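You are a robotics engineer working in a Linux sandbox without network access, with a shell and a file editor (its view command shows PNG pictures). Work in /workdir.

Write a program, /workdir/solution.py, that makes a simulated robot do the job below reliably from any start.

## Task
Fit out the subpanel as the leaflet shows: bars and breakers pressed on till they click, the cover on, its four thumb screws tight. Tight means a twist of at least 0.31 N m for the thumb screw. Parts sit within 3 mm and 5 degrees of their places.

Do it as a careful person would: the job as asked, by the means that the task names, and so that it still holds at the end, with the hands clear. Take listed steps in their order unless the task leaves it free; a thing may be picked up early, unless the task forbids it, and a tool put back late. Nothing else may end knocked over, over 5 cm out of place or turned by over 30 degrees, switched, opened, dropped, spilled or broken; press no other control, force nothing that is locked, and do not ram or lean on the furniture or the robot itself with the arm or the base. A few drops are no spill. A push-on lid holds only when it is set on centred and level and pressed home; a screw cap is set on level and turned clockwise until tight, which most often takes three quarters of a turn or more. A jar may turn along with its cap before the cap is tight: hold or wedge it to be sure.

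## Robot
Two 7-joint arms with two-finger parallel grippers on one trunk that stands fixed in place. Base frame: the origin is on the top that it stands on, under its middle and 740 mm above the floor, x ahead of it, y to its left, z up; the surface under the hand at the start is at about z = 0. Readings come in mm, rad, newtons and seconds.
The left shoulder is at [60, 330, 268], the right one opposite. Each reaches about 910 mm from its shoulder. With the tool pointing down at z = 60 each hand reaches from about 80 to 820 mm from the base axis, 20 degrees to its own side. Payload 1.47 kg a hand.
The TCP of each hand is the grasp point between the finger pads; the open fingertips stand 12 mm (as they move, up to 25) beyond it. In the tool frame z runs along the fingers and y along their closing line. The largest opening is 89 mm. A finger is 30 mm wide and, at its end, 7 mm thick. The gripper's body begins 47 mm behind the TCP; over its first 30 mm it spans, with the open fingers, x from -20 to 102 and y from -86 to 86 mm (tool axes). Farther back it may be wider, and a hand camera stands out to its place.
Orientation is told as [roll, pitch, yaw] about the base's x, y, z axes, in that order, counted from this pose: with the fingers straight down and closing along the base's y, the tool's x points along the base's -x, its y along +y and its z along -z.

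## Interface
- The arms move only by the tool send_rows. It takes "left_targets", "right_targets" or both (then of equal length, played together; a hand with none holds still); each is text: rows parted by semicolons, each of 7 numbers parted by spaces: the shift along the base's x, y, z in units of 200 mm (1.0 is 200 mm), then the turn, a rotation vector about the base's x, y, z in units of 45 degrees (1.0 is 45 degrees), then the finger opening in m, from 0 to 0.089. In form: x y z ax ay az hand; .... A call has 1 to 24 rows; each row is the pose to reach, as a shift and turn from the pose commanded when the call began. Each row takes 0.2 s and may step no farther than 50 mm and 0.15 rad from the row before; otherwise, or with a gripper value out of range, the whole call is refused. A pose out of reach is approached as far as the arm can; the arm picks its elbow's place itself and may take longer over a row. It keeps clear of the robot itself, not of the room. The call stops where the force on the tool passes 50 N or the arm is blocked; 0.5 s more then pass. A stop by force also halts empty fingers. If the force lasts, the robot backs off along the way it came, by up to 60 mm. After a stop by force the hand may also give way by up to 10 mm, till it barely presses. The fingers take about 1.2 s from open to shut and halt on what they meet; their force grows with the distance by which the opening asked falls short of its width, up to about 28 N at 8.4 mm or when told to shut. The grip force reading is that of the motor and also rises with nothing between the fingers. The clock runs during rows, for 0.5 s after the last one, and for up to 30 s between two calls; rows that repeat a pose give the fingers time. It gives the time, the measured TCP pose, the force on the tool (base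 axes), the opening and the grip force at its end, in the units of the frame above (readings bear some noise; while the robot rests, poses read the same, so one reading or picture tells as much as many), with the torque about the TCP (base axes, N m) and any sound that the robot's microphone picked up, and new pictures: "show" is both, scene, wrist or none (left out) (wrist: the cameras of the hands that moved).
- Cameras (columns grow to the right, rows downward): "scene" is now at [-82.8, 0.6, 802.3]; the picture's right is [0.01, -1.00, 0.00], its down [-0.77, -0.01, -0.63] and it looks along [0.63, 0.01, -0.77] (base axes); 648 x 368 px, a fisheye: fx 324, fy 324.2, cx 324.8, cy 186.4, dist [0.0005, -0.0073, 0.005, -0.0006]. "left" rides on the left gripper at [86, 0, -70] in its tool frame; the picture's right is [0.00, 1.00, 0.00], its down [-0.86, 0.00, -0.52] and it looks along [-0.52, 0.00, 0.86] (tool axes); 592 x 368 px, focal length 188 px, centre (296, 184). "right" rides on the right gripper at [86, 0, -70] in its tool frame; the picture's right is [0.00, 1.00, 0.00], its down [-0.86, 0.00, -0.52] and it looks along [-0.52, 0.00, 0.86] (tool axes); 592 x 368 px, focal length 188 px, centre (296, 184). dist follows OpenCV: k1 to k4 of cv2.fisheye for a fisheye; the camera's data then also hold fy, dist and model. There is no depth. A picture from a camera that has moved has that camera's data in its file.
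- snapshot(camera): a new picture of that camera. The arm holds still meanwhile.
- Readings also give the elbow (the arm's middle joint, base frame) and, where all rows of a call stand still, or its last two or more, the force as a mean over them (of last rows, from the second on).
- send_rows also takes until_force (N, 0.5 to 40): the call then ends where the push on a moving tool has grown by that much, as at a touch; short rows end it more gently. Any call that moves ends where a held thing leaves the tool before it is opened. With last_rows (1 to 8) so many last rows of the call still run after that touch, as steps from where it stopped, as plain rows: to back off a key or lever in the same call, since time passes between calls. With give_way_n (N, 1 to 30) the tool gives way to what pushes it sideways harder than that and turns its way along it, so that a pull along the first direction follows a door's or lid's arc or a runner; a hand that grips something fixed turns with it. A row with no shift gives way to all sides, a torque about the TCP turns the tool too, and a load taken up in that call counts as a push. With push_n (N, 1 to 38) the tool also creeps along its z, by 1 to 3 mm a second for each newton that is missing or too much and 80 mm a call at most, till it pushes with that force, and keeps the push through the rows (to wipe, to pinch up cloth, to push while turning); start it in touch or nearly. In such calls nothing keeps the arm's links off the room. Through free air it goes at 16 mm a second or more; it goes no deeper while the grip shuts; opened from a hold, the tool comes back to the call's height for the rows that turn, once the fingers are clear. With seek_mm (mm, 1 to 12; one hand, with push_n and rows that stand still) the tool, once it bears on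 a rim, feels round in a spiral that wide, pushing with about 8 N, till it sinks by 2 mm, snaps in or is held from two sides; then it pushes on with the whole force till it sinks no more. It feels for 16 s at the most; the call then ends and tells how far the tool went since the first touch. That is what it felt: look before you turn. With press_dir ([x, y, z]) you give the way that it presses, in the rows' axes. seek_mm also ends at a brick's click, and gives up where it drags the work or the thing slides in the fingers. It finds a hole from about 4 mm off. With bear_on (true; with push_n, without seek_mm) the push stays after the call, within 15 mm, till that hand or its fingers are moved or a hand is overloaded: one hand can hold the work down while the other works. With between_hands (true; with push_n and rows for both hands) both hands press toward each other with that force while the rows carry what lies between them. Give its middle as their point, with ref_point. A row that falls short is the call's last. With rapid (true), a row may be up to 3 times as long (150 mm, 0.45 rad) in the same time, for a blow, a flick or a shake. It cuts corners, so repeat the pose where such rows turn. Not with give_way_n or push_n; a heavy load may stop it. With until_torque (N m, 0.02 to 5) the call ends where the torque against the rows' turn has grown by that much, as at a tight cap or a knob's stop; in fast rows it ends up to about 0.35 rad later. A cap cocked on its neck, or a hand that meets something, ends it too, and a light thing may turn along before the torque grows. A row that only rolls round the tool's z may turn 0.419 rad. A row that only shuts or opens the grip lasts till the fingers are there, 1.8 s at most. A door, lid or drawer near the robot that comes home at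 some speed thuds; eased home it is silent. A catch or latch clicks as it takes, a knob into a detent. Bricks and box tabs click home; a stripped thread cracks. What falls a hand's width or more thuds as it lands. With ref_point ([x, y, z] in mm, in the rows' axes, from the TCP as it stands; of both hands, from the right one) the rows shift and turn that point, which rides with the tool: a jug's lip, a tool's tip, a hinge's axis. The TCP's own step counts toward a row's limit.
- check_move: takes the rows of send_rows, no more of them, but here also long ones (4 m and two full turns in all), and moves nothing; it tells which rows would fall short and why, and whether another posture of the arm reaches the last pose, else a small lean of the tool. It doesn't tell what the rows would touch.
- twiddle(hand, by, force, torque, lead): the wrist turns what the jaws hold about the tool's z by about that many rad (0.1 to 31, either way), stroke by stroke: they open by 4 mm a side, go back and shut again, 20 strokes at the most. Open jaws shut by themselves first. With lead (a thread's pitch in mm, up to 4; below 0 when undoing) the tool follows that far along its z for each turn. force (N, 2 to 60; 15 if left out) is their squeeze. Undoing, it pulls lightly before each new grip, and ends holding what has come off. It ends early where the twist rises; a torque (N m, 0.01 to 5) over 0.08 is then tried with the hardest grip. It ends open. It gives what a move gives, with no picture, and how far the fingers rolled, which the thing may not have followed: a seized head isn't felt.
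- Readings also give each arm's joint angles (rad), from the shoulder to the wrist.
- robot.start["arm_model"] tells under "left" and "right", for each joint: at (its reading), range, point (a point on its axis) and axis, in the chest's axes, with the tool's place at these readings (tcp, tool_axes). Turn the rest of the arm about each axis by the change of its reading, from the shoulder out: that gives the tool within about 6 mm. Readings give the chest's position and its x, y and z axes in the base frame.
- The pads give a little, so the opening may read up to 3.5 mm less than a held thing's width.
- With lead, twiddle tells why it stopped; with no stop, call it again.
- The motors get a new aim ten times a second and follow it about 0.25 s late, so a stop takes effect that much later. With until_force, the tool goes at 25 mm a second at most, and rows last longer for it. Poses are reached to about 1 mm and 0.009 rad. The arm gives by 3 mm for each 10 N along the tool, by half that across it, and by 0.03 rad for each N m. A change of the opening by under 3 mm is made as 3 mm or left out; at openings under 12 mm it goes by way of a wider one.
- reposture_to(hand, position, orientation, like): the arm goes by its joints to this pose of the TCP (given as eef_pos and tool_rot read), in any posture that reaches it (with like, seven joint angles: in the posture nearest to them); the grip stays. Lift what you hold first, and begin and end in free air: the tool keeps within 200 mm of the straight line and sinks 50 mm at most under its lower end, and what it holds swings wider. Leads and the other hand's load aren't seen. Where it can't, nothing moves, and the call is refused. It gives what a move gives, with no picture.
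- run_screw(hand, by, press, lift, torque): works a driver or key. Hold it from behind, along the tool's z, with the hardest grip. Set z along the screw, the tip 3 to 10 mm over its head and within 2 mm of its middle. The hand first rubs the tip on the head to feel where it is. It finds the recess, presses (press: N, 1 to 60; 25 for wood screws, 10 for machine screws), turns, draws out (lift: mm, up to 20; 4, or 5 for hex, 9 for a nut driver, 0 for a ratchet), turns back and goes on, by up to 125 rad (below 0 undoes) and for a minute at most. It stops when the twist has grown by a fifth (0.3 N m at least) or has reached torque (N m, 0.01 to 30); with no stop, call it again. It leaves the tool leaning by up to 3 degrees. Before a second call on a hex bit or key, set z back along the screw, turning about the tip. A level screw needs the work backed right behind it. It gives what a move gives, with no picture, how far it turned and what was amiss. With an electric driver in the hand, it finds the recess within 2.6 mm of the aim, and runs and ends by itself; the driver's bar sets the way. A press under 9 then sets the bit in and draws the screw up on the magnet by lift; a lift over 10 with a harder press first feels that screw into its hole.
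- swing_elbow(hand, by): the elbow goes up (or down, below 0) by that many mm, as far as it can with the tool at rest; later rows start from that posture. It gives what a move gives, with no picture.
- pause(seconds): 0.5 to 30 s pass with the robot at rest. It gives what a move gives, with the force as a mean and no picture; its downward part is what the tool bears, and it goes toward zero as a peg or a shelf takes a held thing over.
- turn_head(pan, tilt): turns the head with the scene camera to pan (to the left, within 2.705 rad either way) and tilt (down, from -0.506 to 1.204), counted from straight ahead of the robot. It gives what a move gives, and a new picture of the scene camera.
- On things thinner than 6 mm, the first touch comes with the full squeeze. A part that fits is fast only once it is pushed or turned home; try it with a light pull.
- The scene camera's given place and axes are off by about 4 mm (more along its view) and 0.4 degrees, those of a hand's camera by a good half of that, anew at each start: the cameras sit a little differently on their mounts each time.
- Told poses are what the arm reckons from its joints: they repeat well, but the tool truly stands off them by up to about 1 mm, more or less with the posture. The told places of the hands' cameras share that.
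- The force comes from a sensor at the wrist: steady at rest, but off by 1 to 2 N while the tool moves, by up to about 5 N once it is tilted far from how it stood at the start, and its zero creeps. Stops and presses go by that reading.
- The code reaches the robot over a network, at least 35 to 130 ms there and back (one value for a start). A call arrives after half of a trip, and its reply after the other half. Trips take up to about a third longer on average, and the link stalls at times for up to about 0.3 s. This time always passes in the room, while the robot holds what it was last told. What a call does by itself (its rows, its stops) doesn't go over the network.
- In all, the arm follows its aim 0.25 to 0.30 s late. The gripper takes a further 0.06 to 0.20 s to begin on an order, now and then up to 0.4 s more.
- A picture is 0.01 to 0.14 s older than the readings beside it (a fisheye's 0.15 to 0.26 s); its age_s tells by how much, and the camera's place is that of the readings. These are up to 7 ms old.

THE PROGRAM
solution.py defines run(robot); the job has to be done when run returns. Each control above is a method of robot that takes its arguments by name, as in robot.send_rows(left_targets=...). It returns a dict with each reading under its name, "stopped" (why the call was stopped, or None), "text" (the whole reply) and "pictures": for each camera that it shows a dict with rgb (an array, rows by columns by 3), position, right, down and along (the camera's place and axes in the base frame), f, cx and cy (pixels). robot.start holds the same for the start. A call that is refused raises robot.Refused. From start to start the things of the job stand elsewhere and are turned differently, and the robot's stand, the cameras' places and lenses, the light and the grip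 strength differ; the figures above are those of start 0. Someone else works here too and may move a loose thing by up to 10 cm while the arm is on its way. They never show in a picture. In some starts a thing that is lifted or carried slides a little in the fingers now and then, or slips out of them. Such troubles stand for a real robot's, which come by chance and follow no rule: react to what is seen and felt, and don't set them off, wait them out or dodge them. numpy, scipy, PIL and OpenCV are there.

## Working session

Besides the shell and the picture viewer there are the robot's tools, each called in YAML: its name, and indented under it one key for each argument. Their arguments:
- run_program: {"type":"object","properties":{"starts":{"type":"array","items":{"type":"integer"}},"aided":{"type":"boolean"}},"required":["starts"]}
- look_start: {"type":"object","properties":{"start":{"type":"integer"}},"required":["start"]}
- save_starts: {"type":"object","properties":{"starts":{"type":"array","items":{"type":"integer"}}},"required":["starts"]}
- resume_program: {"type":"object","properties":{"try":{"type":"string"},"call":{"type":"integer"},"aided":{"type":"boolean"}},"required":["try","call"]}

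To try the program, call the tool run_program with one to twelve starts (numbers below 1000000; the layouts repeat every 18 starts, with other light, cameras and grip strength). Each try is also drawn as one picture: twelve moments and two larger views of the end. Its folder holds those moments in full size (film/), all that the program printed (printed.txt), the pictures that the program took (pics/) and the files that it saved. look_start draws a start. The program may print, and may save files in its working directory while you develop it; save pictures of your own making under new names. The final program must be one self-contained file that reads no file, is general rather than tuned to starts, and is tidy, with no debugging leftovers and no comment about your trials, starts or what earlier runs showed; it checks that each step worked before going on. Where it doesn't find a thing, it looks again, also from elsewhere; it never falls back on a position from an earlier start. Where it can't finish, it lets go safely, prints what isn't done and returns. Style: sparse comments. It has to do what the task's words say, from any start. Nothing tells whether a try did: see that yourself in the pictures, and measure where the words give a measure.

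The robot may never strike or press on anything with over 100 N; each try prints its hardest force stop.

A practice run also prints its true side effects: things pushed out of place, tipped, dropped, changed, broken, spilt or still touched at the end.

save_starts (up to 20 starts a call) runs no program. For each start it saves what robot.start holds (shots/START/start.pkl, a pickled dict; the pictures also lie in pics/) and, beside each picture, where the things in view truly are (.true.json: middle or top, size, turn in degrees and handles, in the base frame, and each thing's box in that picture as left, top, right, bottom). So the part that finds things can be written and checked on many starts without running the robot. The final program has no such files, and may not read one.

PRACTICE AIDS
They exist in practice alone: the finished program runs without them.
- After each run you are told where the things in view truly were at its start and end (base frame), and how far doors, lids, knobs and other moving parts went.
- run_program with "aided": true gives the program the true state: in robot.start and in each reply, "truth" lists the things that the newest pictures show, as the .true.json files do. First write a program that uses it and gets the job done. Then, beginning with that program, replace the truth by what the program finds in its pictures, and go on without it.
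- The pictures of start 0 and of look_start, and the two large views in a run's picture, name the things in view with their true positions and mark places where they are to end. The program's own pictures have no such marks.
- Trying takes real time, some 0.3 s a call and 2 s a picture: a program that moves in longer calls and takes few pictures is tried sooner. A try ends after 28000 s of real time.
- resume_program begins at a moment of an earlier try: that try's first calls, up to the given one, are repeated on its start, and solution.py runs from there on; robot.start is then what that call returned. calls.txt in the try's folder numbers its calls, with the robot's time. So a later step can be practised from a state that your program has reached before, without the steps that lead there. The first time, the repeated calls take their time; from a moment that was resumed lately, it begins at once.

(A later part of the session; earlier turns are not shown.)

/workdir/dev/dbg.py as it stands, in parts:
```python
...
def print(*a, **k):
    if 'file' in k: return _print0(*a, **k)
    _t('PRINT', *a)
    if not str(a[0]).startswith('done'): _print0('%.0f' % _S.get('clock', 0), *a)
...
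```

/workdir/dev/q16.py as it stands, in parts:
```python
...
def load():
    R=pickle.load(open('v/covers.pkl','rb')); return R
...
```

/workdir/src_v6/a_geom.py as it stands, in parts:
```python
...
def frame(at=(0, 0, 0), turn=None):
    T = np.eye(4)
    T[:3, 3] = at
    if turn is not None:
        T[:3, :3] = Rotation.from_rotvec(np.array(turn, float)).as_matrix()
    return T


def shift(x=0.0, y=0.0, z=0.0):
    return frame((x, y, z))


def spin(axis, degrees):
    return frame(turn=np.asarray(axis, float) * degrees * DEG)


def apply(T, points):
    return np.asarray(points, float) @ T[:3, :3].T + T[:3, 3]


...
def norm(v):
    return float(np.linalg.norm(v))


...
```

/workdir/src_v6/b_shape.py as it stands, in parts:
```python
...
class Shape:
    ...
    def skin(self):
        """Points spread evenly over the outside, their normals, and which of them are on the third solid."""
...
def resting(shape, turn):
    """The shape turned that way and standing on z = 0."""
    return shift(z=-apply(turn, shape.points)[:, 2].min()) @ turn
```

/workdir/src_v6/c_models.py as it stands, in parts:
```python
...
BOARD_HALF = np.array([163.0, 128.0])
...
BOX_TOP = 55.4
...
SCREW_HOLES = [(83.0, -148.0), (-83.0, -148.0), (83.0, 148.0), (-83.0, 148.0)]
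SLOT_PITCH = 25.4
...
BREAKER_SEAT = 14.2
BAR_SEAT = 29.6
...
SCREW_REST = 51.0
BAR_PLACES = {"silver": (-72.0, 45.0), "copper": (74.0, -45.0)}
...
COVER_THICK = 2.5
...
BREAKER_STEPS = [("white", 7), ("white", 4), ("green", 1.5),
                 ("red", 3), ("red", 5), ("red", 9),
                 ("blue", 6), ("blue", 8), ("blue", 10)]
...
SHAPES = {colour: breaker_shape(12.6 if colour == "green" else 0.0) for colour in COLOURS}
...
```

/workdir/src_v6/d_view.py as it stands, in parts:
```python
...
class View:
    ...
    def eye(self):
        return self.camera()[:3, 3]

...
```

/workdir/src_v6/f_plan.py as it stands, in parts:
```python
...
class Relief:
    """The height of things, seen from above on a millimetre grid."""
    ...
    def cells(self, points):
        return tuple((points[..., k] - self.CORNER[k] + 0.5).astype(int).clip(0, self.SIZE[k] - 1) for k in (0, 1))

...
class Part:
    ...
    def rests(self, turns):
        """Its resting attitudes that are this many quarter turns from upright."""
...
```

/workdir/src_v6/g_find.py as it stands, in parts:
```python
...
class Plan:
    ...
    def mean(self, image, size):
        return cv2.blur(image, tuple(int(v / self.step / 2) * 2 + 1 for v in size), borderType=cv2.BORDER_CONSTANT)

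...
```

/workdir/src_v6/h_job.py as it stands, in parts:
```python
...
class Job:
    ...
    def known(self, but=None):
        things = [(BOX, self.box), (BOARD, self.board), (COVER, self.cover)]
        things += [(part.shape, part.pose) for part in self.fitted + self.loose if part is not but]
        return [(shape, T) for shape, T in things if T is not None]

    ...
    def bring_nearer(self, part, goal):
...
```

View /workdir/v/m.png

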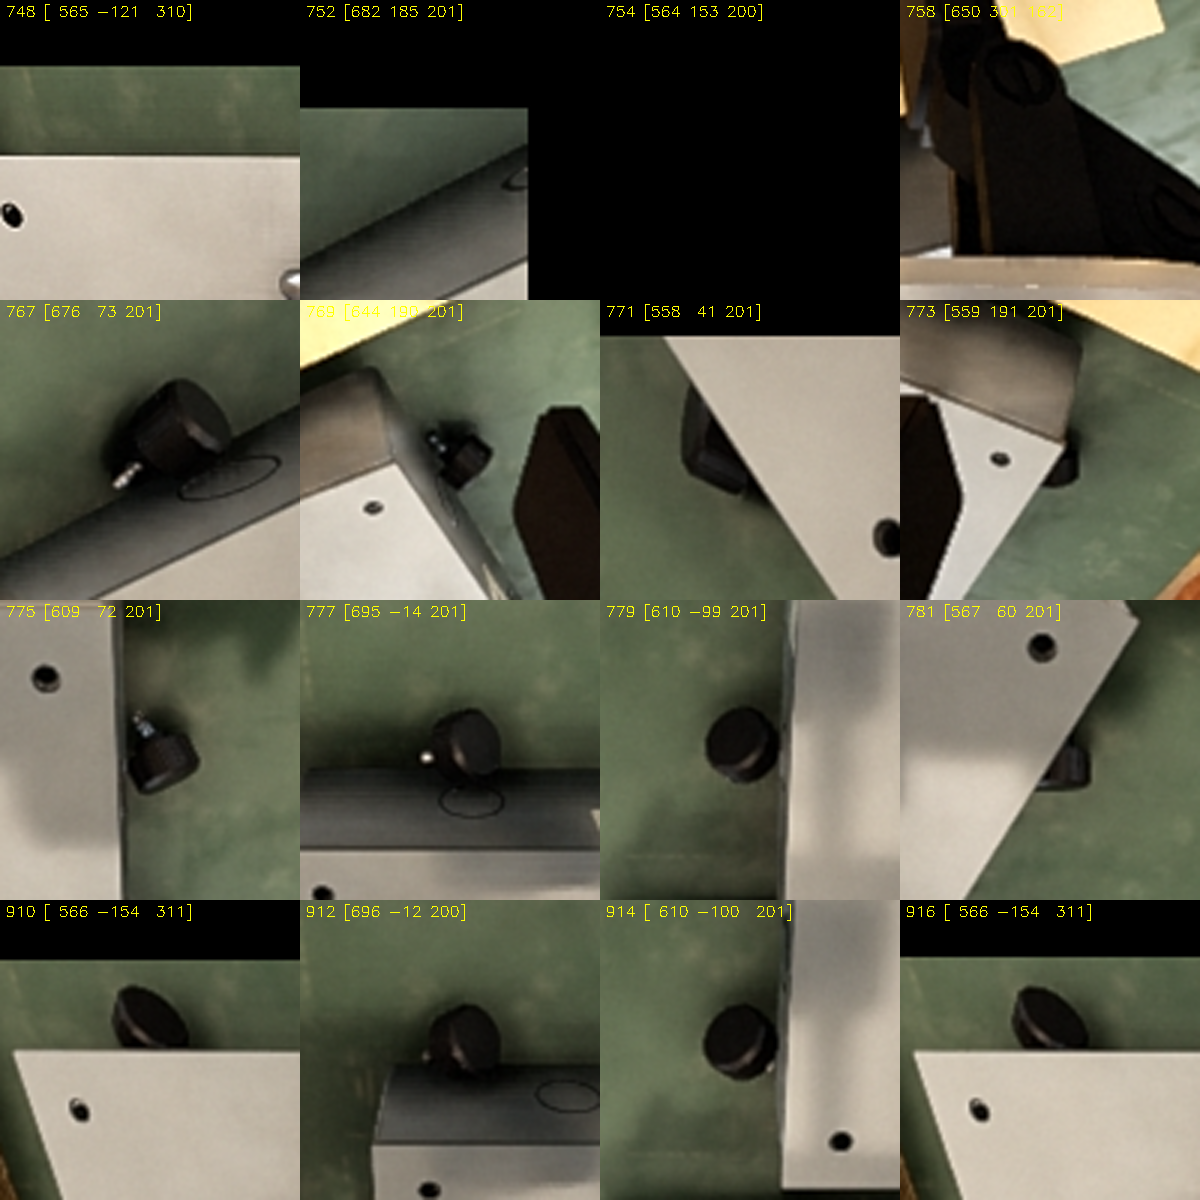

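```bash
cd /workdir && ls shots | head -3; sed -n 60,143p src/c_models.py; cat > dev/q23.py <<'EOF'
import sys,pickle,glob,time,types,numpy as np
from multiprocessing import Pool
src=''.join(open(f).read() for f in sorted(glob.glob(sys.argv[1]+'/*.py')))
exec(compile(src,'sol','exec'))
np.set_printoptions(precision=1,suppress=True,linewidth=200)
START=pickle.load(open(sorted(glob.glob('shots/*/start.pkl'))[0],'rb'))
KIND=sys.argv[2]
def make(seed):
    r=np.random.default_rng(seed)
    job=Job(types.SimpleNamespace(start=START,Refused=Exception))
    y=r.choice([-120,-70,-20,80]); job.box=shift(498,y,0); job.board=shift(r.uniform(480,515),y+r.choice([325,325,340]),0)
    job.fitted=[Part(m,job.box@shift(*at,BAR_SEAT)) for m,at in BAR_PLACES.items()]
    job.fitted+=[Part(c,job.box@shift(0,(s-5.5)*SLOT_PITCH,BREAKER_SEAT)) for c,s in BREAKER_STEPS]
    n=r.integers(0,4)
    if KIND=='screw':
        job.cover=job.box@shift(z=BOX_TOP)
        job.fitted+=[Part('screw',job.box@shift(*h,SCREW_REST)) for h in SCREW_HOLES[:n]]
        goal=job.box@shift(*SCREW_HOLES[n],SCREW_REST); rests=[spin(Y,56),spin(Y,56),spin(Y,90),spin(Y,180)]
    elif KIND=='silver':
        job.fitted=[]; goal=job.box@shift(*BAR_PLACES[KIND],BAR_SEAT); rests=[np.eye(4),spin(Y,90),spin(Y,180)]
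    else:
        job.fitted=job.fitted[:7]; goal=job.box@shift(0,3.5*SLOT_PITCH,BREAKER_SEAT); rests=[spin(X,90),spin(X,-90),spin(Y,90),np.eye(4)]
    shape=SHAPES[KIND]; relief=Relief(job.known())
    while True:
        k=r.integers(len(rests)); T=resting(shape,spin(Z,r.uniform(0,360))@rests[k]@(spin(Z,r.uniform(0,360)) if KIND=='screw' else np.eye(4)))
        where=r.choice(['far','far','near','gap','cover','edge']) if KIND=='screw' else r.choice(['far','near','edge'])
        P=apply(T,shape.points); gap=r.choice([0,0,3,8]); lo,hi=P.min(0),P.max(0)
        if where=='far': at=(498+100+gap-lo[0],y+r.uniform(-165,165),0)
        if where=='near': at=(498-100-gap-hi[0],y+r.uniform(-165,165),0)
        if where=='gap': at=(498+r.uniform(-100,100),y+165+gap-lo[1],0)
        if where=='cover': at=(498+r.uniform(-85,85),y+r.uniform(-150,150),BOX_TOP+COVER_THICK)
        if where=='edge': at=(job.board[0,3]+BOARD_HALF[0]+gap-lo[0],job.board[1,3]+r.uniform(-120,120),0)
        T=frame(at)@T; Q=apply(T,shape.skin[0])
        if (relief.height[relief.cells(Q)]<Q[:,2]+1).mean()>.98: break
    return job,Part(KIND,T),goal,where,k,gap
def test(seed):
    job,part,goal,where,k,gap=make(seed); job.loose=[part]; log=[]; t=time.process_time()
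    for h in job.hands:
        h.travel=lambda *a,**k:None; h.park=lambda:None; h.ease_to=lambda *a,**k:False
        h.slide=lambda way,*a,**k:log.append(np.round(way[:2])) if norm(way)>10 else None
    job.survey=lambda **k:None; job.refind_box=lambda:None
    def carry(p,m): log.append(f'carry{m.cost:.0f}'); raise StopIteration
    job.carry=carry
    at=apply(inv(job.box),part.middle)
    try:
        for _ in range(3): job.bring_nearer(part,goal)
        res='loop'
    except StopIteration: res='ok' if len(log)==1 else 'pushed'
    except Trouble: res='STUCK'
    return seed,where,k,gap,res,at,job.box[1,3],log,round(time.process_time()-t)
if __name__=='__main__':
    seeds_=eval(sys.argv[3])
    with Pool(int(sys.argv[4]) if len(sys.argv)>4 else 4) as p: R=p.map(test,seeds_,1)
    import collections
    for w in sorted({r[1] for r in R}): print(w,dict(collections.Counter(r[4] for r in R if r[1]==w)))
    print('cpu',np.percentile([r[-1] for r in R],[50,90,100]))
    bad=[r for r in R if r[4] in('STUCK','loop')]
    for r in bad[:25]: print(*r)
    print([r[0] for r in bad])
EOF
nproc; time python3 dev/q23.py src screw "range(90)" $(nproc)
```

```text
0
1
10
    dark_outline(s, first)
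    return s


def breaker_shape(wide):
    s = Shape(2.5)
    s.block((-36.5, -10.2 - wide, 0), (36.5, 10.2 + wide, 11), edges="side foot")
    s.block((-36.6, -12.2 - wide, 11), (36.6, 12.2 + wide, 39.8), edges="top side foot")
    dark_outline(s, 0)
    s.block((-21.8, -12.2 - wide, 39.8), (21.8, 12.2 + wide, BREAKER_TOP), weight=1.5)
    first = len(s.rows)
    s.block((2.4, -5.6 - wide, BREAKER_TOP), (8.6, 5.6 + wide, 64.5), weight=1.5)
    dark_outline(s, first)
    return s


def bar_shape(holes=True):
    s = Shape(2.5)
    s.block((-5.9, -45.8, 0), (5.9, 45.8, 11.6))
    s.rows[abs(s.rows[:, 1]) > 45.7, 16] = 2.5
    if not holes:
        return s
    for y in (-36, 36):
        s.hole(0, y, 11.6, 2.7, 8)
        s.hole(0, y, 0, 2.7, 8, normal=-Z)
    for y in np.arange(-27, 28, 9):
        first = len(s.rows)
        s.hole(0, y, 12.1, 2.95, 8, weight=0.5)
        s.rows[first:, 12:15] = 0
    return s


def screw_shape():
    s = Shape(2.5)
    s.rod(0, 0, 12.55, 15.7, 26.8, sides=24)
    s.rod(0, 0, 11.0, 26.8, 28.2, sides=24, edges="top")
    s.rod(0, 0, 5.8, 11, 15.7, edges="side foot")
    s.rod(0, 0, 2.5, 0, 11, sides=10, edges="side foot")
    return s


def cover_shape():
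    s = Shape(6)
    for low, high in (((-100, -165), (-23, 165)), ((23, -165), (100, 165)), ((-23, -165), (23, -128)), ((-23, 128), (23, 165))):
        s.block((*low, 0), (*high, COVER_THICK), edges="")
    for x, y in ((100, 165), (23, 128)):
        ring = [(x, y, COVER_THICK), (-x, y, COVER_THICK), (-x, -y, COVER_THICK), (x, -y, COVER_THICK)]
        for i in range(4):
            s.line(ring[i - 1], ring[i], weight=3 if x == 23 and i % 2 else 1)
    first = len(s.rows)
    for x, y in SCREW_HOLES:
        s.hole(x, y, COVER_THICK, 3.1)
    s.rows[first:, 12:15] = 0
    for a in (1, -1):
        s.rod(0, 0, 4, -HANDLE[1], HANDLE[1], place=shift(a * HANDLE[0], 0, HANDLE[2]) @ spin(X, 90), edges="", sides=8)
        for b in (1, -1):
            s.rod(a * HANDLE[0], b * HANDLE[1], 4, COVER_THICK, HANDLE[2], edges="", sides=8)
    return s


def board_shape():
    s = Shape(8)
    s.block((*-BOARD_HALF, 0), (*BOARD_HALF, BOARD_TOP - 0.3), edges="top")
    for x, y in BOARD_HOLES:
        s.hole(x, y, BOARD_TOP - 0.3, 2.8, 8)
    return s


def hole_shape():
    s = Shape(1.5)
    s.hole(0, 0, BOX_TOP + COVER_THICK - SCREW_REST, 2.9)
    return s


COVER_HOLE = hole_shape()
BOX_MARKS, BOX, COVER, BOARD, BARE_BAR = box_shape(False), box_shape(True), cover_shape(), board_shape(), bar_shape(False)
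COLOURS = ("green", "red", "blue", "white")
SHAPES = {colour: breaker_shape(12.6 if colour == "green" else 0.0) for colour in COLOURS}
SHAPES |= {metal: bar_shape() for metal in BAR_PLACES} | {"screw": screw_shape()}


def stand_height(x):
    """The leaflet's stand rises toward the robot; nothing is planned under this slope."""
    return np.clip((340 - x) * 1.2, 0, 280)
2
Still running in the background as job /tmp/bash_jobs.1000/299b9c6c5f7f (pid 18980).
```

```bash
cd /workdir && md5sum solution.py dev/solution_046.py && cat /tmp/bash_jobs.1000/299b9c6c5f7f/stdout | tail -15; ls /tmp/bash_jobs.1000/299b9c6c5f7f/; wc -l src/*.py
```

```text
bfaeed3fd55abd143824e516916c0e37  solution.py
bfaeed3fd55abd143824e516916c0e37  dev/solution_046.py
    s.hole(0, 0, BOX_TOP + COVER_THICK - SCREW_REST, 2.9)
    return s


COVER_HOLE = hole_shape()
BOX_MARKS, BOX, COVER, BOARD, BARE_BAR = box_shape(False), box_shape(True), cover_shape(), board_shape(), bar_shape(False)
COLOURS = ("green", "red", "blue", "white")
SHAPES = {colour: breaker_shape(12.6 if colour == "green" else 0.0) for colour in COLOURS}
SHAPES |= {metal: bar_shape() for metal in BAR_PLACES} | {"screw": screw_shape()}


def stand_height(x):
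    """The leaflet's stand rises toward the robot; nothing is planned under this slope."""
    return np.clip((340 - x) * 1.2, 0, 280)
2
pid
stderr
stdout
waiter
   122 src/a_geom.py
   115 src/b_shape.py
   143 src/c_models.py
   205 src/d_view.py
   249 src/e_hand.py
   210 src/f_plan.py
   438 src/g_find.py
   704 src/h_job.py
  2186 total
```

```bash
cd /workdir && cat src/f_plan.py
```

```text
# ---------------------------------------------------------------- planning grasps

MARGINS = (0.5, 1.5, 3.0, 5.0, 8.0)
CROWDING = np.array([np.inf, 30, 12, 4, 1, 0])
MOST_LEAN, MOST_SLOPE, MOST_DROP = 68, 28, 16.0
AWKWARD = 240


class Relief:
    """The height of things, seen from above on a millimetre grid."""

    CORNER, SIZE = np.array([100, -1000]), np.array([800, 2000])

    def __init__(self, things):
        self.height = np.zeros(self.SIZE, np.float32)
        self.height += stand_height(self.CORNER[0] + np.arange(self.SIZE[0]))[:, None]
        for shape, T in things:
            for (normals, offsets), hull in zip(shape.solids, shape.hulls):
                cells = self.cells(apply(T, hull))
                window = tuple(slice(c.min(), c.max() + 1) for c in cells)
                xy = np.moveaxis(np.mgrid[window], 0, -1) + self.CORNER
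                normals = normals @ T[:3, :3].T
                up = np.where(abs(normals[:, 2]) < 1e-6, 1e-6, normals[:, 2])
                z = (offsets + normals @ T[:3, 3] - xy @ normals[:, :2].T) / up
                top, bottom = z[..., up > 0].min(-1), z[..., up < 0].max(-1)
                self.height[window] = np.maximum(self.height[window], np.where(top > bottom, top, 0))

    def cells(self, points):
        return tuple((points[..., k] - self.CORNER[k] + 0.5).astype(int).clip(0, self.SIZE[k] - 1) for k in (0, 1))

    @cached_property
    def layers(self):
        discs = [cv2.getStructuringElement(cv2.MORPH_ELLIPSE, (2 * int(margin) + 1,) * 2) for margin in MARGINS]
        return [cv2.dilate(self.height, disc) + margin / 2 for disc, margin in zip(discs, MARGINS)]

    def margins_kept(self, poses, points):
        placed = apply_all(poses, points)
        cells = self.cells(placed)
        return sum((placed[..., 2] > layer[cells]).all(1).astype(int) for layer in self.layers)

    def crowding(self, poses, width, opening):
        """A cost for how near the gripper comes to things on its way straight down to these poses."""
        fingers = self.margins_kept(poses, finger_points(width, opening))
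        return np.where(self.margins_kept(poses, body_points(opening)) >= 4, CROWDING[fingers], np.inf)

    def levels(self, point):
        """The heights of the main flat faces around a point."""
        row, column = self.cells(np.asarray(point))
        patch = self.height[max(row - 40, 0):row + 41, max(column - 40, 0):column + 41]
        heights, counts = np.unique(patch.round(1), return_counts=True)
        return [float(heights[k]) for k in np.argsort(-counts)[:3] if counts[k] > 150] or [0.0]

    @cached_property
    def flats(self):
        return sum(cv2.distanceTransform((abs(self.height - level) < 1).astype(np.uint8), cv2.DIST_L2, 3) for level in (0, BOARD_TOP))

    def room(self, points):
        """How far the surface stays flat and low around each point."""
        return self.flats[self.cells(points)]


class Part:
    def __init__(self, kind, pose, sure=True):
        self.kind, self.shape, self.pose, self.sure = kind, SHAPES[kind], pose, sure
        self.failed, self.doubted = [], False

    @property
    def middle(self):
        return self.shape.middle(self.pose)

    @property
    def turns_needed(self):
        """How many quarter turns in the fingers it takes to stand it upright."""
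        tilt = angle(self.pose[:3, 2], Z)
        if tilt < 45:
            return 0
        return 1 if (abs(self.pose[2, 1]) > 0.7 if self.kind in BAR_PLACES else tilt < 135) else 2

    def is_at(self, goal):
        turned = self.kind in COLOURS and angle(self.pose[:3, 0], goal[:3, 0]) > 6
        way = self.pose[:3, 3] - goal[:3, 3]
        return norm(way[:2]) < 2.5 and abs(way[2]) < 4.5 and angle(self.pose[:3, 2], Z) < 10 and not turned

    def pinches(self):
        """Where it can be pinched: point, closing line, width and a cost, in its own frame."""
        if self.kind == "screw":
            level = heading(np.cross(self.pose[2, :3], Z))
            height, width = (3.5, 5) if self.turns_needed == 2 else (21.5, 25)
            return [((0, 0, height), spin(Z, level + a)[:3, 0], width, 0) for a in range(0, 180, 15)] + [((0, 0, 14.1), Z, 28, 10)]
        if self.kind in BAR_PLACES:
            return [((0, y, 5.8), line, 12, abs(y) / 8) for y in (0, -17, 17, -34, 34) for line in (X, Z)]
        wide = round(2 * self.shape.hulls[2][:, 1].max())
        sides = [((x, 0, z), Y, wide, 6) for x, z in ((0, 50), (0, 26), (-24, 26), (24, 26))]
        upright = [((-14, 0, 27.8), Z, 56, 15), ((-32, 0, 19.9), Z, 40, 18), ((32, 0, 19.9), Z, 40, 18)]
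        return [((0, 0, 47), X, 44, 0), ((0, 0, 53), X, 44, 25), ((0, 0, 26), X, 73, 8)] + sides + upright

    def grasps(self):
        """Sets of tool poses in its frame that differ in how deep and how far aside they take it: poses, costs, width."""
        aside, bite = np.array(list(itertools.product((0, -4, 4, -8, 8, -12, 12), (3, 4, 5, 7)))).T
        for point, line, width, cost in self.pinches():
            if abs(90 - angle(self.pose[:3, :3] @ line, Z)) > MOST_SLOPE:
                continue
            offsets = np.array([shift(x, 0, z - tip_reach(width)) for x, z in zip(aside, bite)])
            for side, turn in itertools.product((1, -1), np.arange(0, 360, 7.5)):
                along = spin(line, turn)[:3, :3] @ (X if line[2] else Z)
                if angle(self.pose[:3, :3] @ along, -Z) < MOST_LEAN:
                    yield axes(point, side * line, along) @ offsets, cost + (aside / 4) ** 2 + 2 * (7 - bite), width

    def rests(self, turns):
        """Its resting attitudes that are this many quarter turns from upright."""
        if self.kind == "screw":
            rolls = range(0, 180, 30) if self.turns_needed == 2 else [heading(self.pose[2, :2]) + 180]
            return [[], [spin(Y, 90) @ spin(Z, -roll) for roll in rolls], [spin(Y, 180)]][turns]
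        about_x, about_y = ([spin(axis, a) for a in (90, -90)] for axis in (X, Y))
        return ([[np.eye(4)], about_x, about_y] if self.kind in BAR_PLACES else [[np.eye(4)], about_x + about_y, []])[turns]


class Move(NamedTuple):
    cost: float
    hand: Hand
    grasp: np.ndarray
    width: float
    opening: float
    target: np.ndarray
    release: float


def effort(hand, poses, lift, leaning=1.0):
    """A cost for leaning the tool and stretching the arm, at these poses and `lift` above them."""
    lean, slope = np.arccos(-poses[..., 2, 2].clip(-1, 1)) / DEG, np.arcsin(abs(poses[..., 2, 1]).clip(0, 1)) / DEG
    cost = np.where((lean < MOST_LEAN) & (slope < MOST_SLOPE), leaning * ((lean / 15) ** 2 + ramp(lean, 2, 6)) + (slope / 8) ** 2, np.inf)
    some = np.isfinite(cost)
    strain = np.maximum(hand.strain(poses[some]), hand.strain(shift(z=lift) @ poses[some]))
    cost[some] += np.where(strain > 1.06, np.inf, np.interp(strain, [0.85, 1, 1.002, 1.06], [0, 6, 150, 250]))
    return cost


def roomiest(relief, poses, width, openings):
    """For each pose, the cost of the best opening, and that opening; `openings` maps extra widths to their own costs."""
    costs = np.array([relief.crowding(poses, width, width + more) + extra for more, extra in openings.items()])
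    return costs.min(0), width + np.array(list(openings))[costs.argmin(0)]


def clearance(relief, T, move):
    """How far above a pose the tool has to stop for the fingers to stay off the things beside it."""
    lifts = np.arange(-3, MOST_DROP + 5, 0.5)
    kept = relief.margins_kept(np.array([shift(z=lift) @ T for lift in lifts]), finger_points(move.width, move.release))
    return lifts[(kept >= 2).argmax()] + 0.7


def plan_move(hand, part, targets, extras, here, there, limit):
    """The cheapest grasp, under `limit`, with which this hand takes a part to one of the target poses."""
    sets = list(part.grasps())
    if not sets or not len(targets):
        return None
    lifts = [CLEAR - apply(T, part.shape.points)[:, 2].min() for T in (part.pose, targets[0])]
    central = np.array([poses[1] for poses, _, _ in sets])
    picking = effort(hand, part.pose @ central, lifts[0])
    picking += 20 * sum(np.exp(-((part.pose @ central - T)[:, :3, :3] ** 2).sum((1, 2)) / 0.4) for T in part.failed) ** 2
    putting = effort(hand, targets @ central[:, None], lifts[1], 2.5 if part.kind == "screw" else 1.2) + extras
    bounds = picking + putting.min(1) + [costs.min() for _, costs, _ in sets]
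    own, best = Relief([(part.shape, part.pose)]), None
    for k in np.argsort(bounds):
        if bounds[k] >= limit:
            break
        grasps, costs, width = sets[k]
        picks = part.pose @ grasps
        usual, wide = (np.where(own.margins_kept(picks, np.vstack([finger_points(gap, gap), body_points(width)])) >= 2, 0, np.inf)
                       for gap in (width + 12, min(width + 32, 88)))
        crowding, openings = roomiest(here, picks, width, {12: usual, 6: usual + 6, min(32, 88 - width): wide + 30})
        clear = [not part.shape.holds(apply(grasp, finger_points(width + 2, width + 6)), 0.5).any() for grasp in grasps]
        costs = np.where(clear, picking[k] + costs + crowding, np.inf)
        for t in np.argsort(putting[k])[:10]:
            some = np.flatnonzero(costs + putting[k, t] < limit)
            if len(some):
                crowding, releases = roomiest(there, targets[t] @ grasps[some], width, {10: 0, 5: 2})
                totals = costs[some] + putting[k, t] + crowding
                g = totals.argmin()
                if totals[g] < limit:
                    limit = totals[g]
                    best = Move(limit, hand, grasps[some[g]], width, openings[some[g]], targets[t], releases[g])
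    return best


def pushes(hand, shape, pose, lengths, spread, fixed, relief):
    """Ways to slide a thing over the table, clear of `fixed`, with shut fingertips: cost, first tool pose and travel."""
    points, middle = apply(pose, shape.points), shape.middle(pose)
    low, high = points.min(0), points.max(0)
    core = np.mgrid[tuple(slice(a, b, 3) for a, b in zip(low, high))].reshape(3, -1).T
    core = core[shape.holds(apply(inv(pose), core), -1.5)]
    for length, turn in itertools.product(lengths, (0, 180, 90, 270, 45, 135, 225, 315)[:8 if spread == 1 else 4]):
        way = spin(Z, heading(pose[:3, 1]) + turn)[:3, 0]
        slides = np.arange(0, length + 6, 5)[:, None] * way
        swept = core + slides[:, None]
        blocked = (fixed.height[fixed.cells(swept)] > np.maximum(core[:, 2], stand_height(swept[..., 0] - 1)) + 1).any()
        if blocked or middle[0] + length * way[0] > max(680, middle[0] + 5):
            continue
        choices = []
        for (yaw, half, asides), height in itertools.product(((0, 15, (0, -3, 3, -5, 5)), (90, 13, (0, -6, 6, -11, 11))), (0.3, 0.5)):
            behind = middle + (dot(points - middle, way).min() - half - 5) * way
            behind[2] = low[2] + height * min(high[2] - low[2], 26)
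            for aside, flip, lean in itertools.product(asides, (0, 180), (0, -11, 11, -22, 22)):
                T = frame(behind + spread * aside * np.cross(Z, way)) @ spin(way, lean) @ pointing_down(tip_reach(0) * Z, heading(way) + yaw + flip)
                poses = np.array([frame(slide) @ T for slide in slides[::2]])
                choices.append(((relief.crowding(poses, 0, 0) + effort(hand, poses, CLEAR)).max() + abs(aside) + 8 * height, T))
        cost, T = min(choices, key=lambda choice: choice[0])
        if cost < np.inf:
            yield cost + length / 3, T, length * way
```

```bash
cd /workdir && cat src/h_job.py | sed -n 1,380p
```

```text
# ---------------------------------------------------------------- the job

class Entry(NamedTuple):
    """Heights above a part's place: where to look, where to start feeling, and where it may be let go."""
    look: float
    feel: float
    free: float


BREAKER_ENTRY, BAR_ENTRY, SCREW_ENTRY, TABLE_ENTRY = Entry(68, 47, 5), Entry(32, 9, 3.8), Entry(19, 10, 2.2), Entry(30, 8, 4)
NUDGES = (0.9, -0.9, 1.8, -1.8, 0, 2.7, -2.7)
COUNTS = {"green": 1, "red": 3, "blue": 3, "white": 2, "screw": 4, "copper": 1, "silver": 1}
TWIST = 0.39
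LOWEST_EYE = BOX_TOP + 55
LOOKOUTS = [(-130, -80), (-130, 80), (-130, 330)] + [(x, y) for x in (-30, 130) for y in (-520, -300, -80, 80, 330, 560)]


class Job:
    def __init__(self, robot):
        self.shared = shared = dict(robot.start, latched=0)
        self.left, self.right = self.hands = [Hand(robot, name, shared) for name in ("left", "right")]
        self.hand = self.left
        self.box = self.board = self.cover = None
        self.board_pushed, self.gap_widened = np.zeros(3), False
        self.loose, self.fitted = [], []

    def known(self, but=None):
        things = [(BOX, self.box), (BOARD, self.board), (COVER, self.cover)]
        things += [(part.shape, part.pose) for part in self.fitted + self.loose if part is not but]
        return [(shape, T) for shape, T in things if T is not None]

    def missing(self, kind):
        return COUNTS[kind] - sum(part.kind == kind for part in self.fitted + self.loose)

    def use(self, hand):
        for other in self.hands:
            if other is not hand:
                other.park()
        self.hand = hand
        return hand

    def upright_at(self, point, yaws, hands=None):
        """The hand and the upright pose that are best for work at a point; the hand in use is preferred."""
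        choices = [(hand, pointing_down(point, yaw)) for hand in hands or self.hands for yaw in yaws]

        def cost(choice):
            hand, T = choice
            strain = max(hand.strain(T), hand.strain(shift(z=hand.too_low(T)) @ T))
            return max(strain, 0.92) + 0.04 * (hand is not self.hand) + 0.003 * norm(rotvec(T @ inv(hand.pose)))
        return min(choices, key=cost)

    def view_from(self, hand, T):
        self.use(hand).travel(hand.within_reach(T), 89)
        return hand.look()

    # ------------------------------------------------------------ finding

    def prepare(self):
        self.right.unwind()
        self.left.unwind()
        for y in (60, -140, 260):
            overview = self.view_from(self.left, pointing_down((520, y, 330), 180))
            self.box = find_box(overview)
            if self.box is not None:
                break
        else:
            raise Trouble("the box was not found")
        self.calibrate(self.right)
        self.calibrate(self.left)
        views = [overview]
        for y in (330, 200, 460):
            views.append(self.view_from(self.left, pointing_down((560, self.box[1, 3] + y, 330), 180)))
            self.board = find_board(views, self.known())
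            if self.board is not None:
                self.survey()
                return
        raise Trouble("the board with the parts was not found")

    def calibrate(self, hand):
        """Finds a hand camera's errors from several pictures of the empty box."""
        views = []
        for yaw, x, y, z, lean in ((180, -30, 0, 200, 0), (180, 10, 0, 150, 20), (90, 0, 40, 200, 0), (90, 0, 0, 130, 0), (30, 30, 0, 200, 0)):
            T = frame(self.box[:3, 3]) @ pointing_down((x, y * hand.side, z), yaw * hand.side) @ spin(Y, -lean)
            views.append(self.view_from(hand, T))
        found = fit(BOX_MARKS, self.box, views, "xyc", (10, 8, 6, 4, 3), lens=hand.lens)
        found = fit(BOX, found.pose, views, "xyc", (3, 2, 1.5, 1.5), lens=hand.lens)
        if found.match < 0.5:
            raise Trouble(f"the {hand.name} camera does not make out the box")
        self.box = found.pose
        balance(views, self.box)

    def survey(self, keep=None):
        """Looks the board over and lists the loose parts anew."""
        places = ((-60, 0, 200, 180), (80, 130, 190, 180), (80, -110, 190, 180), (110, -60, 190, 90))
        views = [self.view_from(self.left, frame(self.board[:3, 3]) @ pointing_down(place[:3], place[3])) for place in places]
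        before, self.loose = self.loose, [part for part in self.loose if part is keep or self.in_box(part.middle)]
        levels = Relief(self.known()).levels
        for kind in COUNTS:
            if kind == "screw":
                board = find_board(views[:3], [thing for thing in self.known() if thing[0] is not BOARD])
                self.board = self.board if board is None else board
            count = self.missing(kind)
            if count > 0:
                self.loose += [Part(kind, f.pose, kind in COLOURS and f.match > 0.55 and f.pose[2, 2] > 0.999)
                               for f in find_parts(kind, count, views, self.known(), levels, self.board[:3, 3])]
        for part in before:
            # One that is gone from its place may lie toppled close by, in the way of the fingers.
            if self.missing(part.kind) and all(norm(other.middle - part.middle) > 15 for other in self.loose):
                self.inspect(part.kind, part.middle, part.pose)

    def in_box(self, point, margin=0.0):
        return bool((abs(apply(inv(self.box), point)[:2]) < BOX_HALF + margin).all())

    def on_board(self, point):
        return point[2] > BOARD_TOP - 1 and bool((abs(apply(inv(self.board), point)[:2]) < BOARD_HALF + 25).all())

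    def track_box(self, view, wide=False, more=()):
        """Follows the box, with all that is in it, to where a picture shows it."""
        def contents(T):
            return [(part.shape, T @ inv(start) @ part.pose) for part in self.fitted] + [(part.shape, part.pose) for part in more]

        def seen_at(T):
            return fit(shape, T, [view], "xyc", (3, 2, 1.5, 1.5), contents(T))

        if view.eye[2] < LOWEST_EYE:
            return True
        shape, start = (BOX, self.box) if self.cover is None else (COVER, self.cover)
        seen = seen_at(start)
        if wide or seen.match < 0.6:
            places = itertools.product((-75, 0, 75), (-75, 0, 75), range(-16, 17, 2)) if wide else [(0, 0, 0)]
            guesses = [start @ shift(x, y) @ spin(Z, yaw) for x, y, yaw in places]
            T = best_fit(shape, guesses, [view], 38 if wide else 6, "xyc", others=contents(start)).pose
            # The long edges fit anywhere along their length.
            slid = max((seen_at(T @ shift(y=y)) for y in (range(-96, 97, 6) if wide else [0])), key=lambda f: f.evidence)
            seen = max(seen, seen_at(slid.pose), key=lambda f: f.match)
        if seen.match < 0.4:
            return False
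        moved = seen.pose @ inv(start)
        for part in self.fitted + [part for part in self.loose if self.in_box(part.middle) and part not in more]:
            part.pose = moved @ part.pose
        self.box, self.cover = moved @ self.box, None if self.cover is None else seen.pose
        return True

    def refind_box(self):
        for y in (0, 60, -60):
            hand, T = self.upright_at(self.box[:3, 3] + (-20, y, 240), [180])
            if self.track_box(self.view_from(hand, T), wide=True):
                return
        raise Trouble("the box is not where it was")

    def close_views(self, point, known):
        """Pictures of a point, one after the other, from different sides on which nothing hides it."""
        hand, _ = self.upright_at(point + 60 * Z, [180])
        rim = point + np.array([(0, 0, 0), (10, 0, 0), (-10, 0, 0), (0, 10, 0), (0, -10, 0)])
        yaws = np.arange(0, 360, 30)
        poses = [hand.within_reach(pointing_down((*point[:2], max(point[2] + 75, 130)), yaw)) for yaw in yaws]
        costs = np.zeros(len(yaws))
        for k, T in enumerate(poses):
            eye = apply(T, (86, 0, -70))
            hidden = sum(shape.hides(apply(inv(P), eye), apply(inv(P), rim), -0.5).sum() for shape, P in nearby(known, point))
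            costs[k] = hidden + norm((T[:3, 3] - point)[:2]) / 40 + 50 * (hand.strain(T) > 1) + 0.1 * norm(rotvec(T @ inv(hand.pose)))
        for _ in range(4):
            k = costs.argmin()
            yield self.view_from(hand, poses[k])
            costs += np.interp(abs(wrap(yaws - yaws[k])), [0, 30, 60, 90, 120, 150], [20, 8, 4, 0, 0, 1])

    def inspect(self, kind, point, guess=None):
        """Looks closely for a part at or near a point; one that shows only at a distance is looked at again."""
        known = self.known()
        levels = Relief(known).levels
        for _ in range(2):
            shots, views = self.close_views(point, known), []
            for _ in range(2):
                views += itertools.islice(shots, 2)
                found = find_parts(kind, 1, views, known, levels, point, guess, self.in_box(point, 40))
                leaning = found and kind in BAR_PLACES and abs(found[0].pose[2, :3]).max() < 0.99
                if found and found[0].match > 0.6 and not leaning:
                    break
            else:
                found += find_tumbled(kind, views, known, point) if kind in COLOURS else []
            if not found:
                return None
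            part = Part(kind, max(found, key=lambda f: f.match).pose)
            if norm((part.middle - point)[:2]) < 35:
                break
            point, guess = part.middle, part.pose
        self.loose.append(part)
        return part

    def hunt(self, kind, point):
        """Searches the table and the box for a part, beginning near a point."""
        tried = []
        lookouts = [self.box[:3, 3] + (x, y, 210) for x, y in LOOKOUTS]
        for lookout in sorted(lookouts, key=lambda lookout: norm(lookout - point)):
            view = self.view_from(*self.upright_at(lookout, [180]))
            marks = sorted(seeds(kind, view, self.known(), self.in_box(lookout, 50)), key=lambda seed: -seed[0])
            fresh = (mark for _, mark, _ in marks if all(norm((mark - other)[:2]) > 45 for other in tried))
            for mark in itertools.islice(fresh, 2):
                tried.append(mark)
                with suppress(Trouble):
                    found = self.inspect(kind, mark)
                    if found:
                        return found
        return None

    def refind(self, part):
        """Looks for a part where it was last thought to be; if it is not there, things around it may have moved too."""
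        self.loose.remove(part)
        found = self.inspect(part.kind, part.middle, part.pose)
        if found and norm(found.middle - part.middle) < 12:
            found.failed, found.doubted = part.failed, part.doubted
        elif not found or self.on_board(found.middle):
            self.survey(keep=found)
            self.loose = [other for other in self.loose if other.sure or other.kind != part.kind or norm(other.middle - part.middle) > 8]
        return found or (self.hunt(part.kind, part.middle) if self.missing(part.kind) else None)

    def locate(self, kind, goal, part):
        """A loose part of this kind whose pose is known well, if possible the one last handled."""
        for again in range(4):
            if part not in self.loose:
                parts = [part for part in self.loose if part.kind == kind]
                part = min(parts, key=lambda p: norm(p.middle - goal[:3, 3]) + 50 * p.turns_needed, default=None)
            if part is None:
                if again:
                    self.widen_gap()
                self.survey()
                part = self.hunt(kind, self.board[:3, 3]) if all(other.kind != kind for other in self.loose) else None
            elif not part.sure:
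                part = self.refind(part)
            if part:
                return part
        return None

    # ------------------------------------------------------------ moving parts

    def free_holes(self):
        holes = [self.box @ shift(x, y, SCREW_REST) for x, y in SCREW_HOLES]
        return [T for T in holes if not any(part.is_at(T) for part in self.fitted + self.loose)]

    def resting_places(self, part, turns, relief, hand):
        """Poses on open ground near the board or the box where a part may be set down for this hand, with their costs."""
        grid = np.vstack([self.board[:3, 3] + [(x, y, 0) for x in range(-100, 141, 20) for y in range(-100, 241, 20)],
                          self.box[:3, 3] + [(150, y, 0) for y in range(-80, 161, 20)]])
        room = relief.room(grid) - (25 if part.kind == "screw" else 52)
        strain = hand.strain(np.array([pointing_down(point + 140 * Z, 180) for point in grid]))
        stretch = (np.linalg.norm((grid - hand.shoulder)[:, :2], axis=1) - 430).clip(0) / 10 * (turns > 0)
        costs = 0.1 * (60 - room).clip(0) + 3 * (-room).clip(0) + np.linalg.norm(grid - part.middle, axis=1) / 100 + stretch
        costs[(room < (0 if part.kind == "screw" else -24)) | (strain > 0.98)] = np.inf
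        targets, extras = [], []
        for _ in range(5):
            point, cost = grid[costs.argmin()], costs.min()
            costs[np.linalg.norm(grid - point, axis=1) < 70] = np.inf
            level = float(relief.height[relief.cells(point)])
            for rest, yaw in itertools.product(part.rests(turns) if cost < np.inf else [], range(0, 360, 15)):
                T = resting(part.shape, spin(Z, yaw) @ rest)
                T = frame((point - part.shape.middle(T)) * [1, 1, 0] + level * Z) @ T
                if relief.room(apply(T, part.shape.skin[0])).min() > 4:
                    targets.append(T)
                    extras.append(cost)
        if turns == 1 and targets:
            nexts = np.array([[axes(part.shape.middle(T) + 8 * Z, side * np.cross(T[:3, 2], Z), -Z - 1.2 * T[:3, 2]) @ shift(z=-22)
                               for T in targets] for side in (1, -1)])
            later = [effort(hand, poses, 90) + 50 * (relief.margins_kept(poses, body_points(40)) < 4) for poses in nexts]
            extras += np.min(later, 0).clip(0, 60) - 15
        return targets, extras

    def plan(self, part, goal):
        """A move straight to the goal or, failing that, to where the part can be taken better."""
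        others = self.known(but=part)
        here = Relief(others)
        yaws = range(0, 360, 15) if part.kind == "screw" else (0, 180) if part.kind in BAR_PLACES else (0,)
        finisher = min(self.hands, key=lambda hand: norm(hand.shoulder - goal[:3, 3]))
        options = []
        if part.kind not in COLOURS or angle(part.pose[:3, 2], Z) < 12:
            options.append((0, [goal @ spin(Z, yaw) for yaw in yaws], 0, here))
        if part.kind in COLOURS and options:
            # Between two neighbours the fingers cannot follow a breaker all the way: it slides down the last bit.
            options.append((12, [goal], 0, Relief([(shape, T if shape is BOX else shift(z=-MOST_DROP) @ T) for shape, T in others])))
        if part.kind == "screw" and not (part.turns_needed == 0 and self.in_box(part.middle)):
            holes = [T for T in self.free_holes() if finisher.strain(T @ pointing_down((0, 0, 100), 180)) < 1]
            options.append((8, [T @ spin(Z, yaw) for T in holes for yaw in yaws], 0, here))
        for turns, hand in itertools.product(range(part.turns_needed + 1), self.hands):
            taker = finisher if turns == part.turns_needed == 0 and not part.failed else self.left
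            cost = 60 + 30 * turns + 80 * (turns == part.turns_needed) + 60 * (hand is not taker)
            options.append((cost, *self.resting_places(part, turns, here, hand), here))
        best = None
        for (cost, targets, extras, relief), hand in itertools.product(options, self.hands):
            extras = np.add(extras, cost + 4 * (hand is not self.hand))
            best = plan_move(hand, part, np.array(targets), extras, here, relief, best.cost if best else np.inf) or best
        return best

    def push_free(self, part, goal, limit):
        """Slides a hemmed-in part, or the board beside it, if that makes a move cheaper than `limit`; tells whether it did."""
        def displace(parts, way):
            for other in parts:
                other.pose = frame(way) @ other.pose
            self.board = self.board if part in parts else frame(way) @ self.board

        hand, others = min(self.hands, key=lambda hand: norm(hand.shoulder - part.middle)), self.known(but=part)
        riders = [other for other in self.loose if other is not part and self.on_board(other.middle)]
        aboard = [self.board] + [other.pose for other in riders]
        fixed = Relief([thing for thing in self.known() if all(thing[1] is not T for T in aboard)])
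        around, beside = Relief(others), Relief([thing for thing in self.known() if thing[0] is not BOARD])
        options = [(*push, [part]) for push in itertools.islice(pushes(hand, part.shape, part.pose, (30, 50, 80, 120), 1, around, around), 8)]
        options += [(cost + 30, T, way, riders) for cost, T, way in pushes(hand, BOARD, self.board, (20,), 8, fixed, beside)
                    if norm(self.board_pushed + way) < 42]
        best = None
        for cost, T, way, parts in options:
            displace(parts, way)
            move = self.plan(part, goal)
            displace(parts, -way)
            if move and move.cost + cost / 2 < limit:
                limit, best = move.cost + cost / 2, (T, way, parts)
        if best is None:
            return False
        T, way, parts = best
        self.use(hand).travel(shift(z=40) @ T, 0)
        if hand.ease_to(T[2, 3]):
            raise Trouble("the fingers met something")
        displace(parts, way)
        part.sure = False
        hand.slide(way + (5 if part in parts else 12) * unit(way), 2.5, until_force=8 if part in parts else 28)
        hand.slide(-3 * unit(way))
        if part not in parts:
            self.board_pushed += way
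            self.survey(keep=part)
        return True

    def widen_gap(self):
        """Slides the box a little away from the board, once, for light and room between the two."""
        if self.gap_widened:
            return
        self.refind_box()
        side = np.sign(apply(inv(self.box), self.board[:3, 3])[1])
        way, yaw = -side * self.box[:3, 1], heading(self.box[:3, 0])
        hand, T = self.upright_at(apply(self.box, (0, side * (BOX_HALF[1] + 16), 42 + tip_reach(0))), (yaw, yaw + 180))
        self.use(hand).travel(shift(z=40) @ T, 0)
        if hand.ease_to(T[2, 3]):
            raise Trouble("the fingers met something")
        self.gap_widened = True
        hand.slide(50 * way, 2.5, until_force=38)
        hand.slide(-10 * way)
        self.refind_box()

    def pick(self, part, move):
        """Takes a part up and tells the tool's pose on it."""
        hand = self.use(move.hand)
        hand.travel(shift(z=45) @ part.pose @ move.grasp, move.opening)
        views, others = [hand.look()], nearby(self.known(but=part), part.middle)
        dofs = "xy" if part.kind == "screw" else "xyc"
        seen = best_fit(part.shape, [part.pose], views, 4, dofs, (3, 2, 1.5, 1.5), others)
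        if seen.match > 0.35 and norm(part.shape.middle(seen.pose) - part.middle) < 4.5:
            part.pose = seen.pose
        elif not part.doubted and len(views[0].outline(part.shape, part.pose, others)[0]) > 20:
            part.doubted = True
            raise Trouble("it is not where it was")
        T = part.pose @ move.grasp
        part.failed.append(T)
        hand.swing(shift(z=42) @ T)
        if hand.ease_to(T[2, 3]) and hand.at[2] > T[2, 3] + 2:
            raise Trouble("the fingers met something")
        hand.grip(0)
        if abs(hand.opening - move.width) > 2.5:
            raise Trouble(f"the fingers closed to {hand.opening} mm, not {move.width}")
        grasp = inv(part.pose) @ T @ frame((inv(T) @ hand.pose)[:3, 3] * [1, 0, 1])
        hand.hold(part.shape, grasp)
        return grasp

    def aim(self, part, hand, place, grasp, height, may_turn):
        """Brings a held part right over a place in the box by sight; tells that place and the tool's pose on the part."""
        for _ in range(3):
            view = hand.look()
            held = in_hand(part.kind, grasp, view, may_turn)
            hand.hold(part.shape, held)
            part.pose = hand.pose @ inv(held)
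            if not self.track_box(view, more=[part]):
                raise Trouble("the box does not show where it was")
            target = self.box @ place
```

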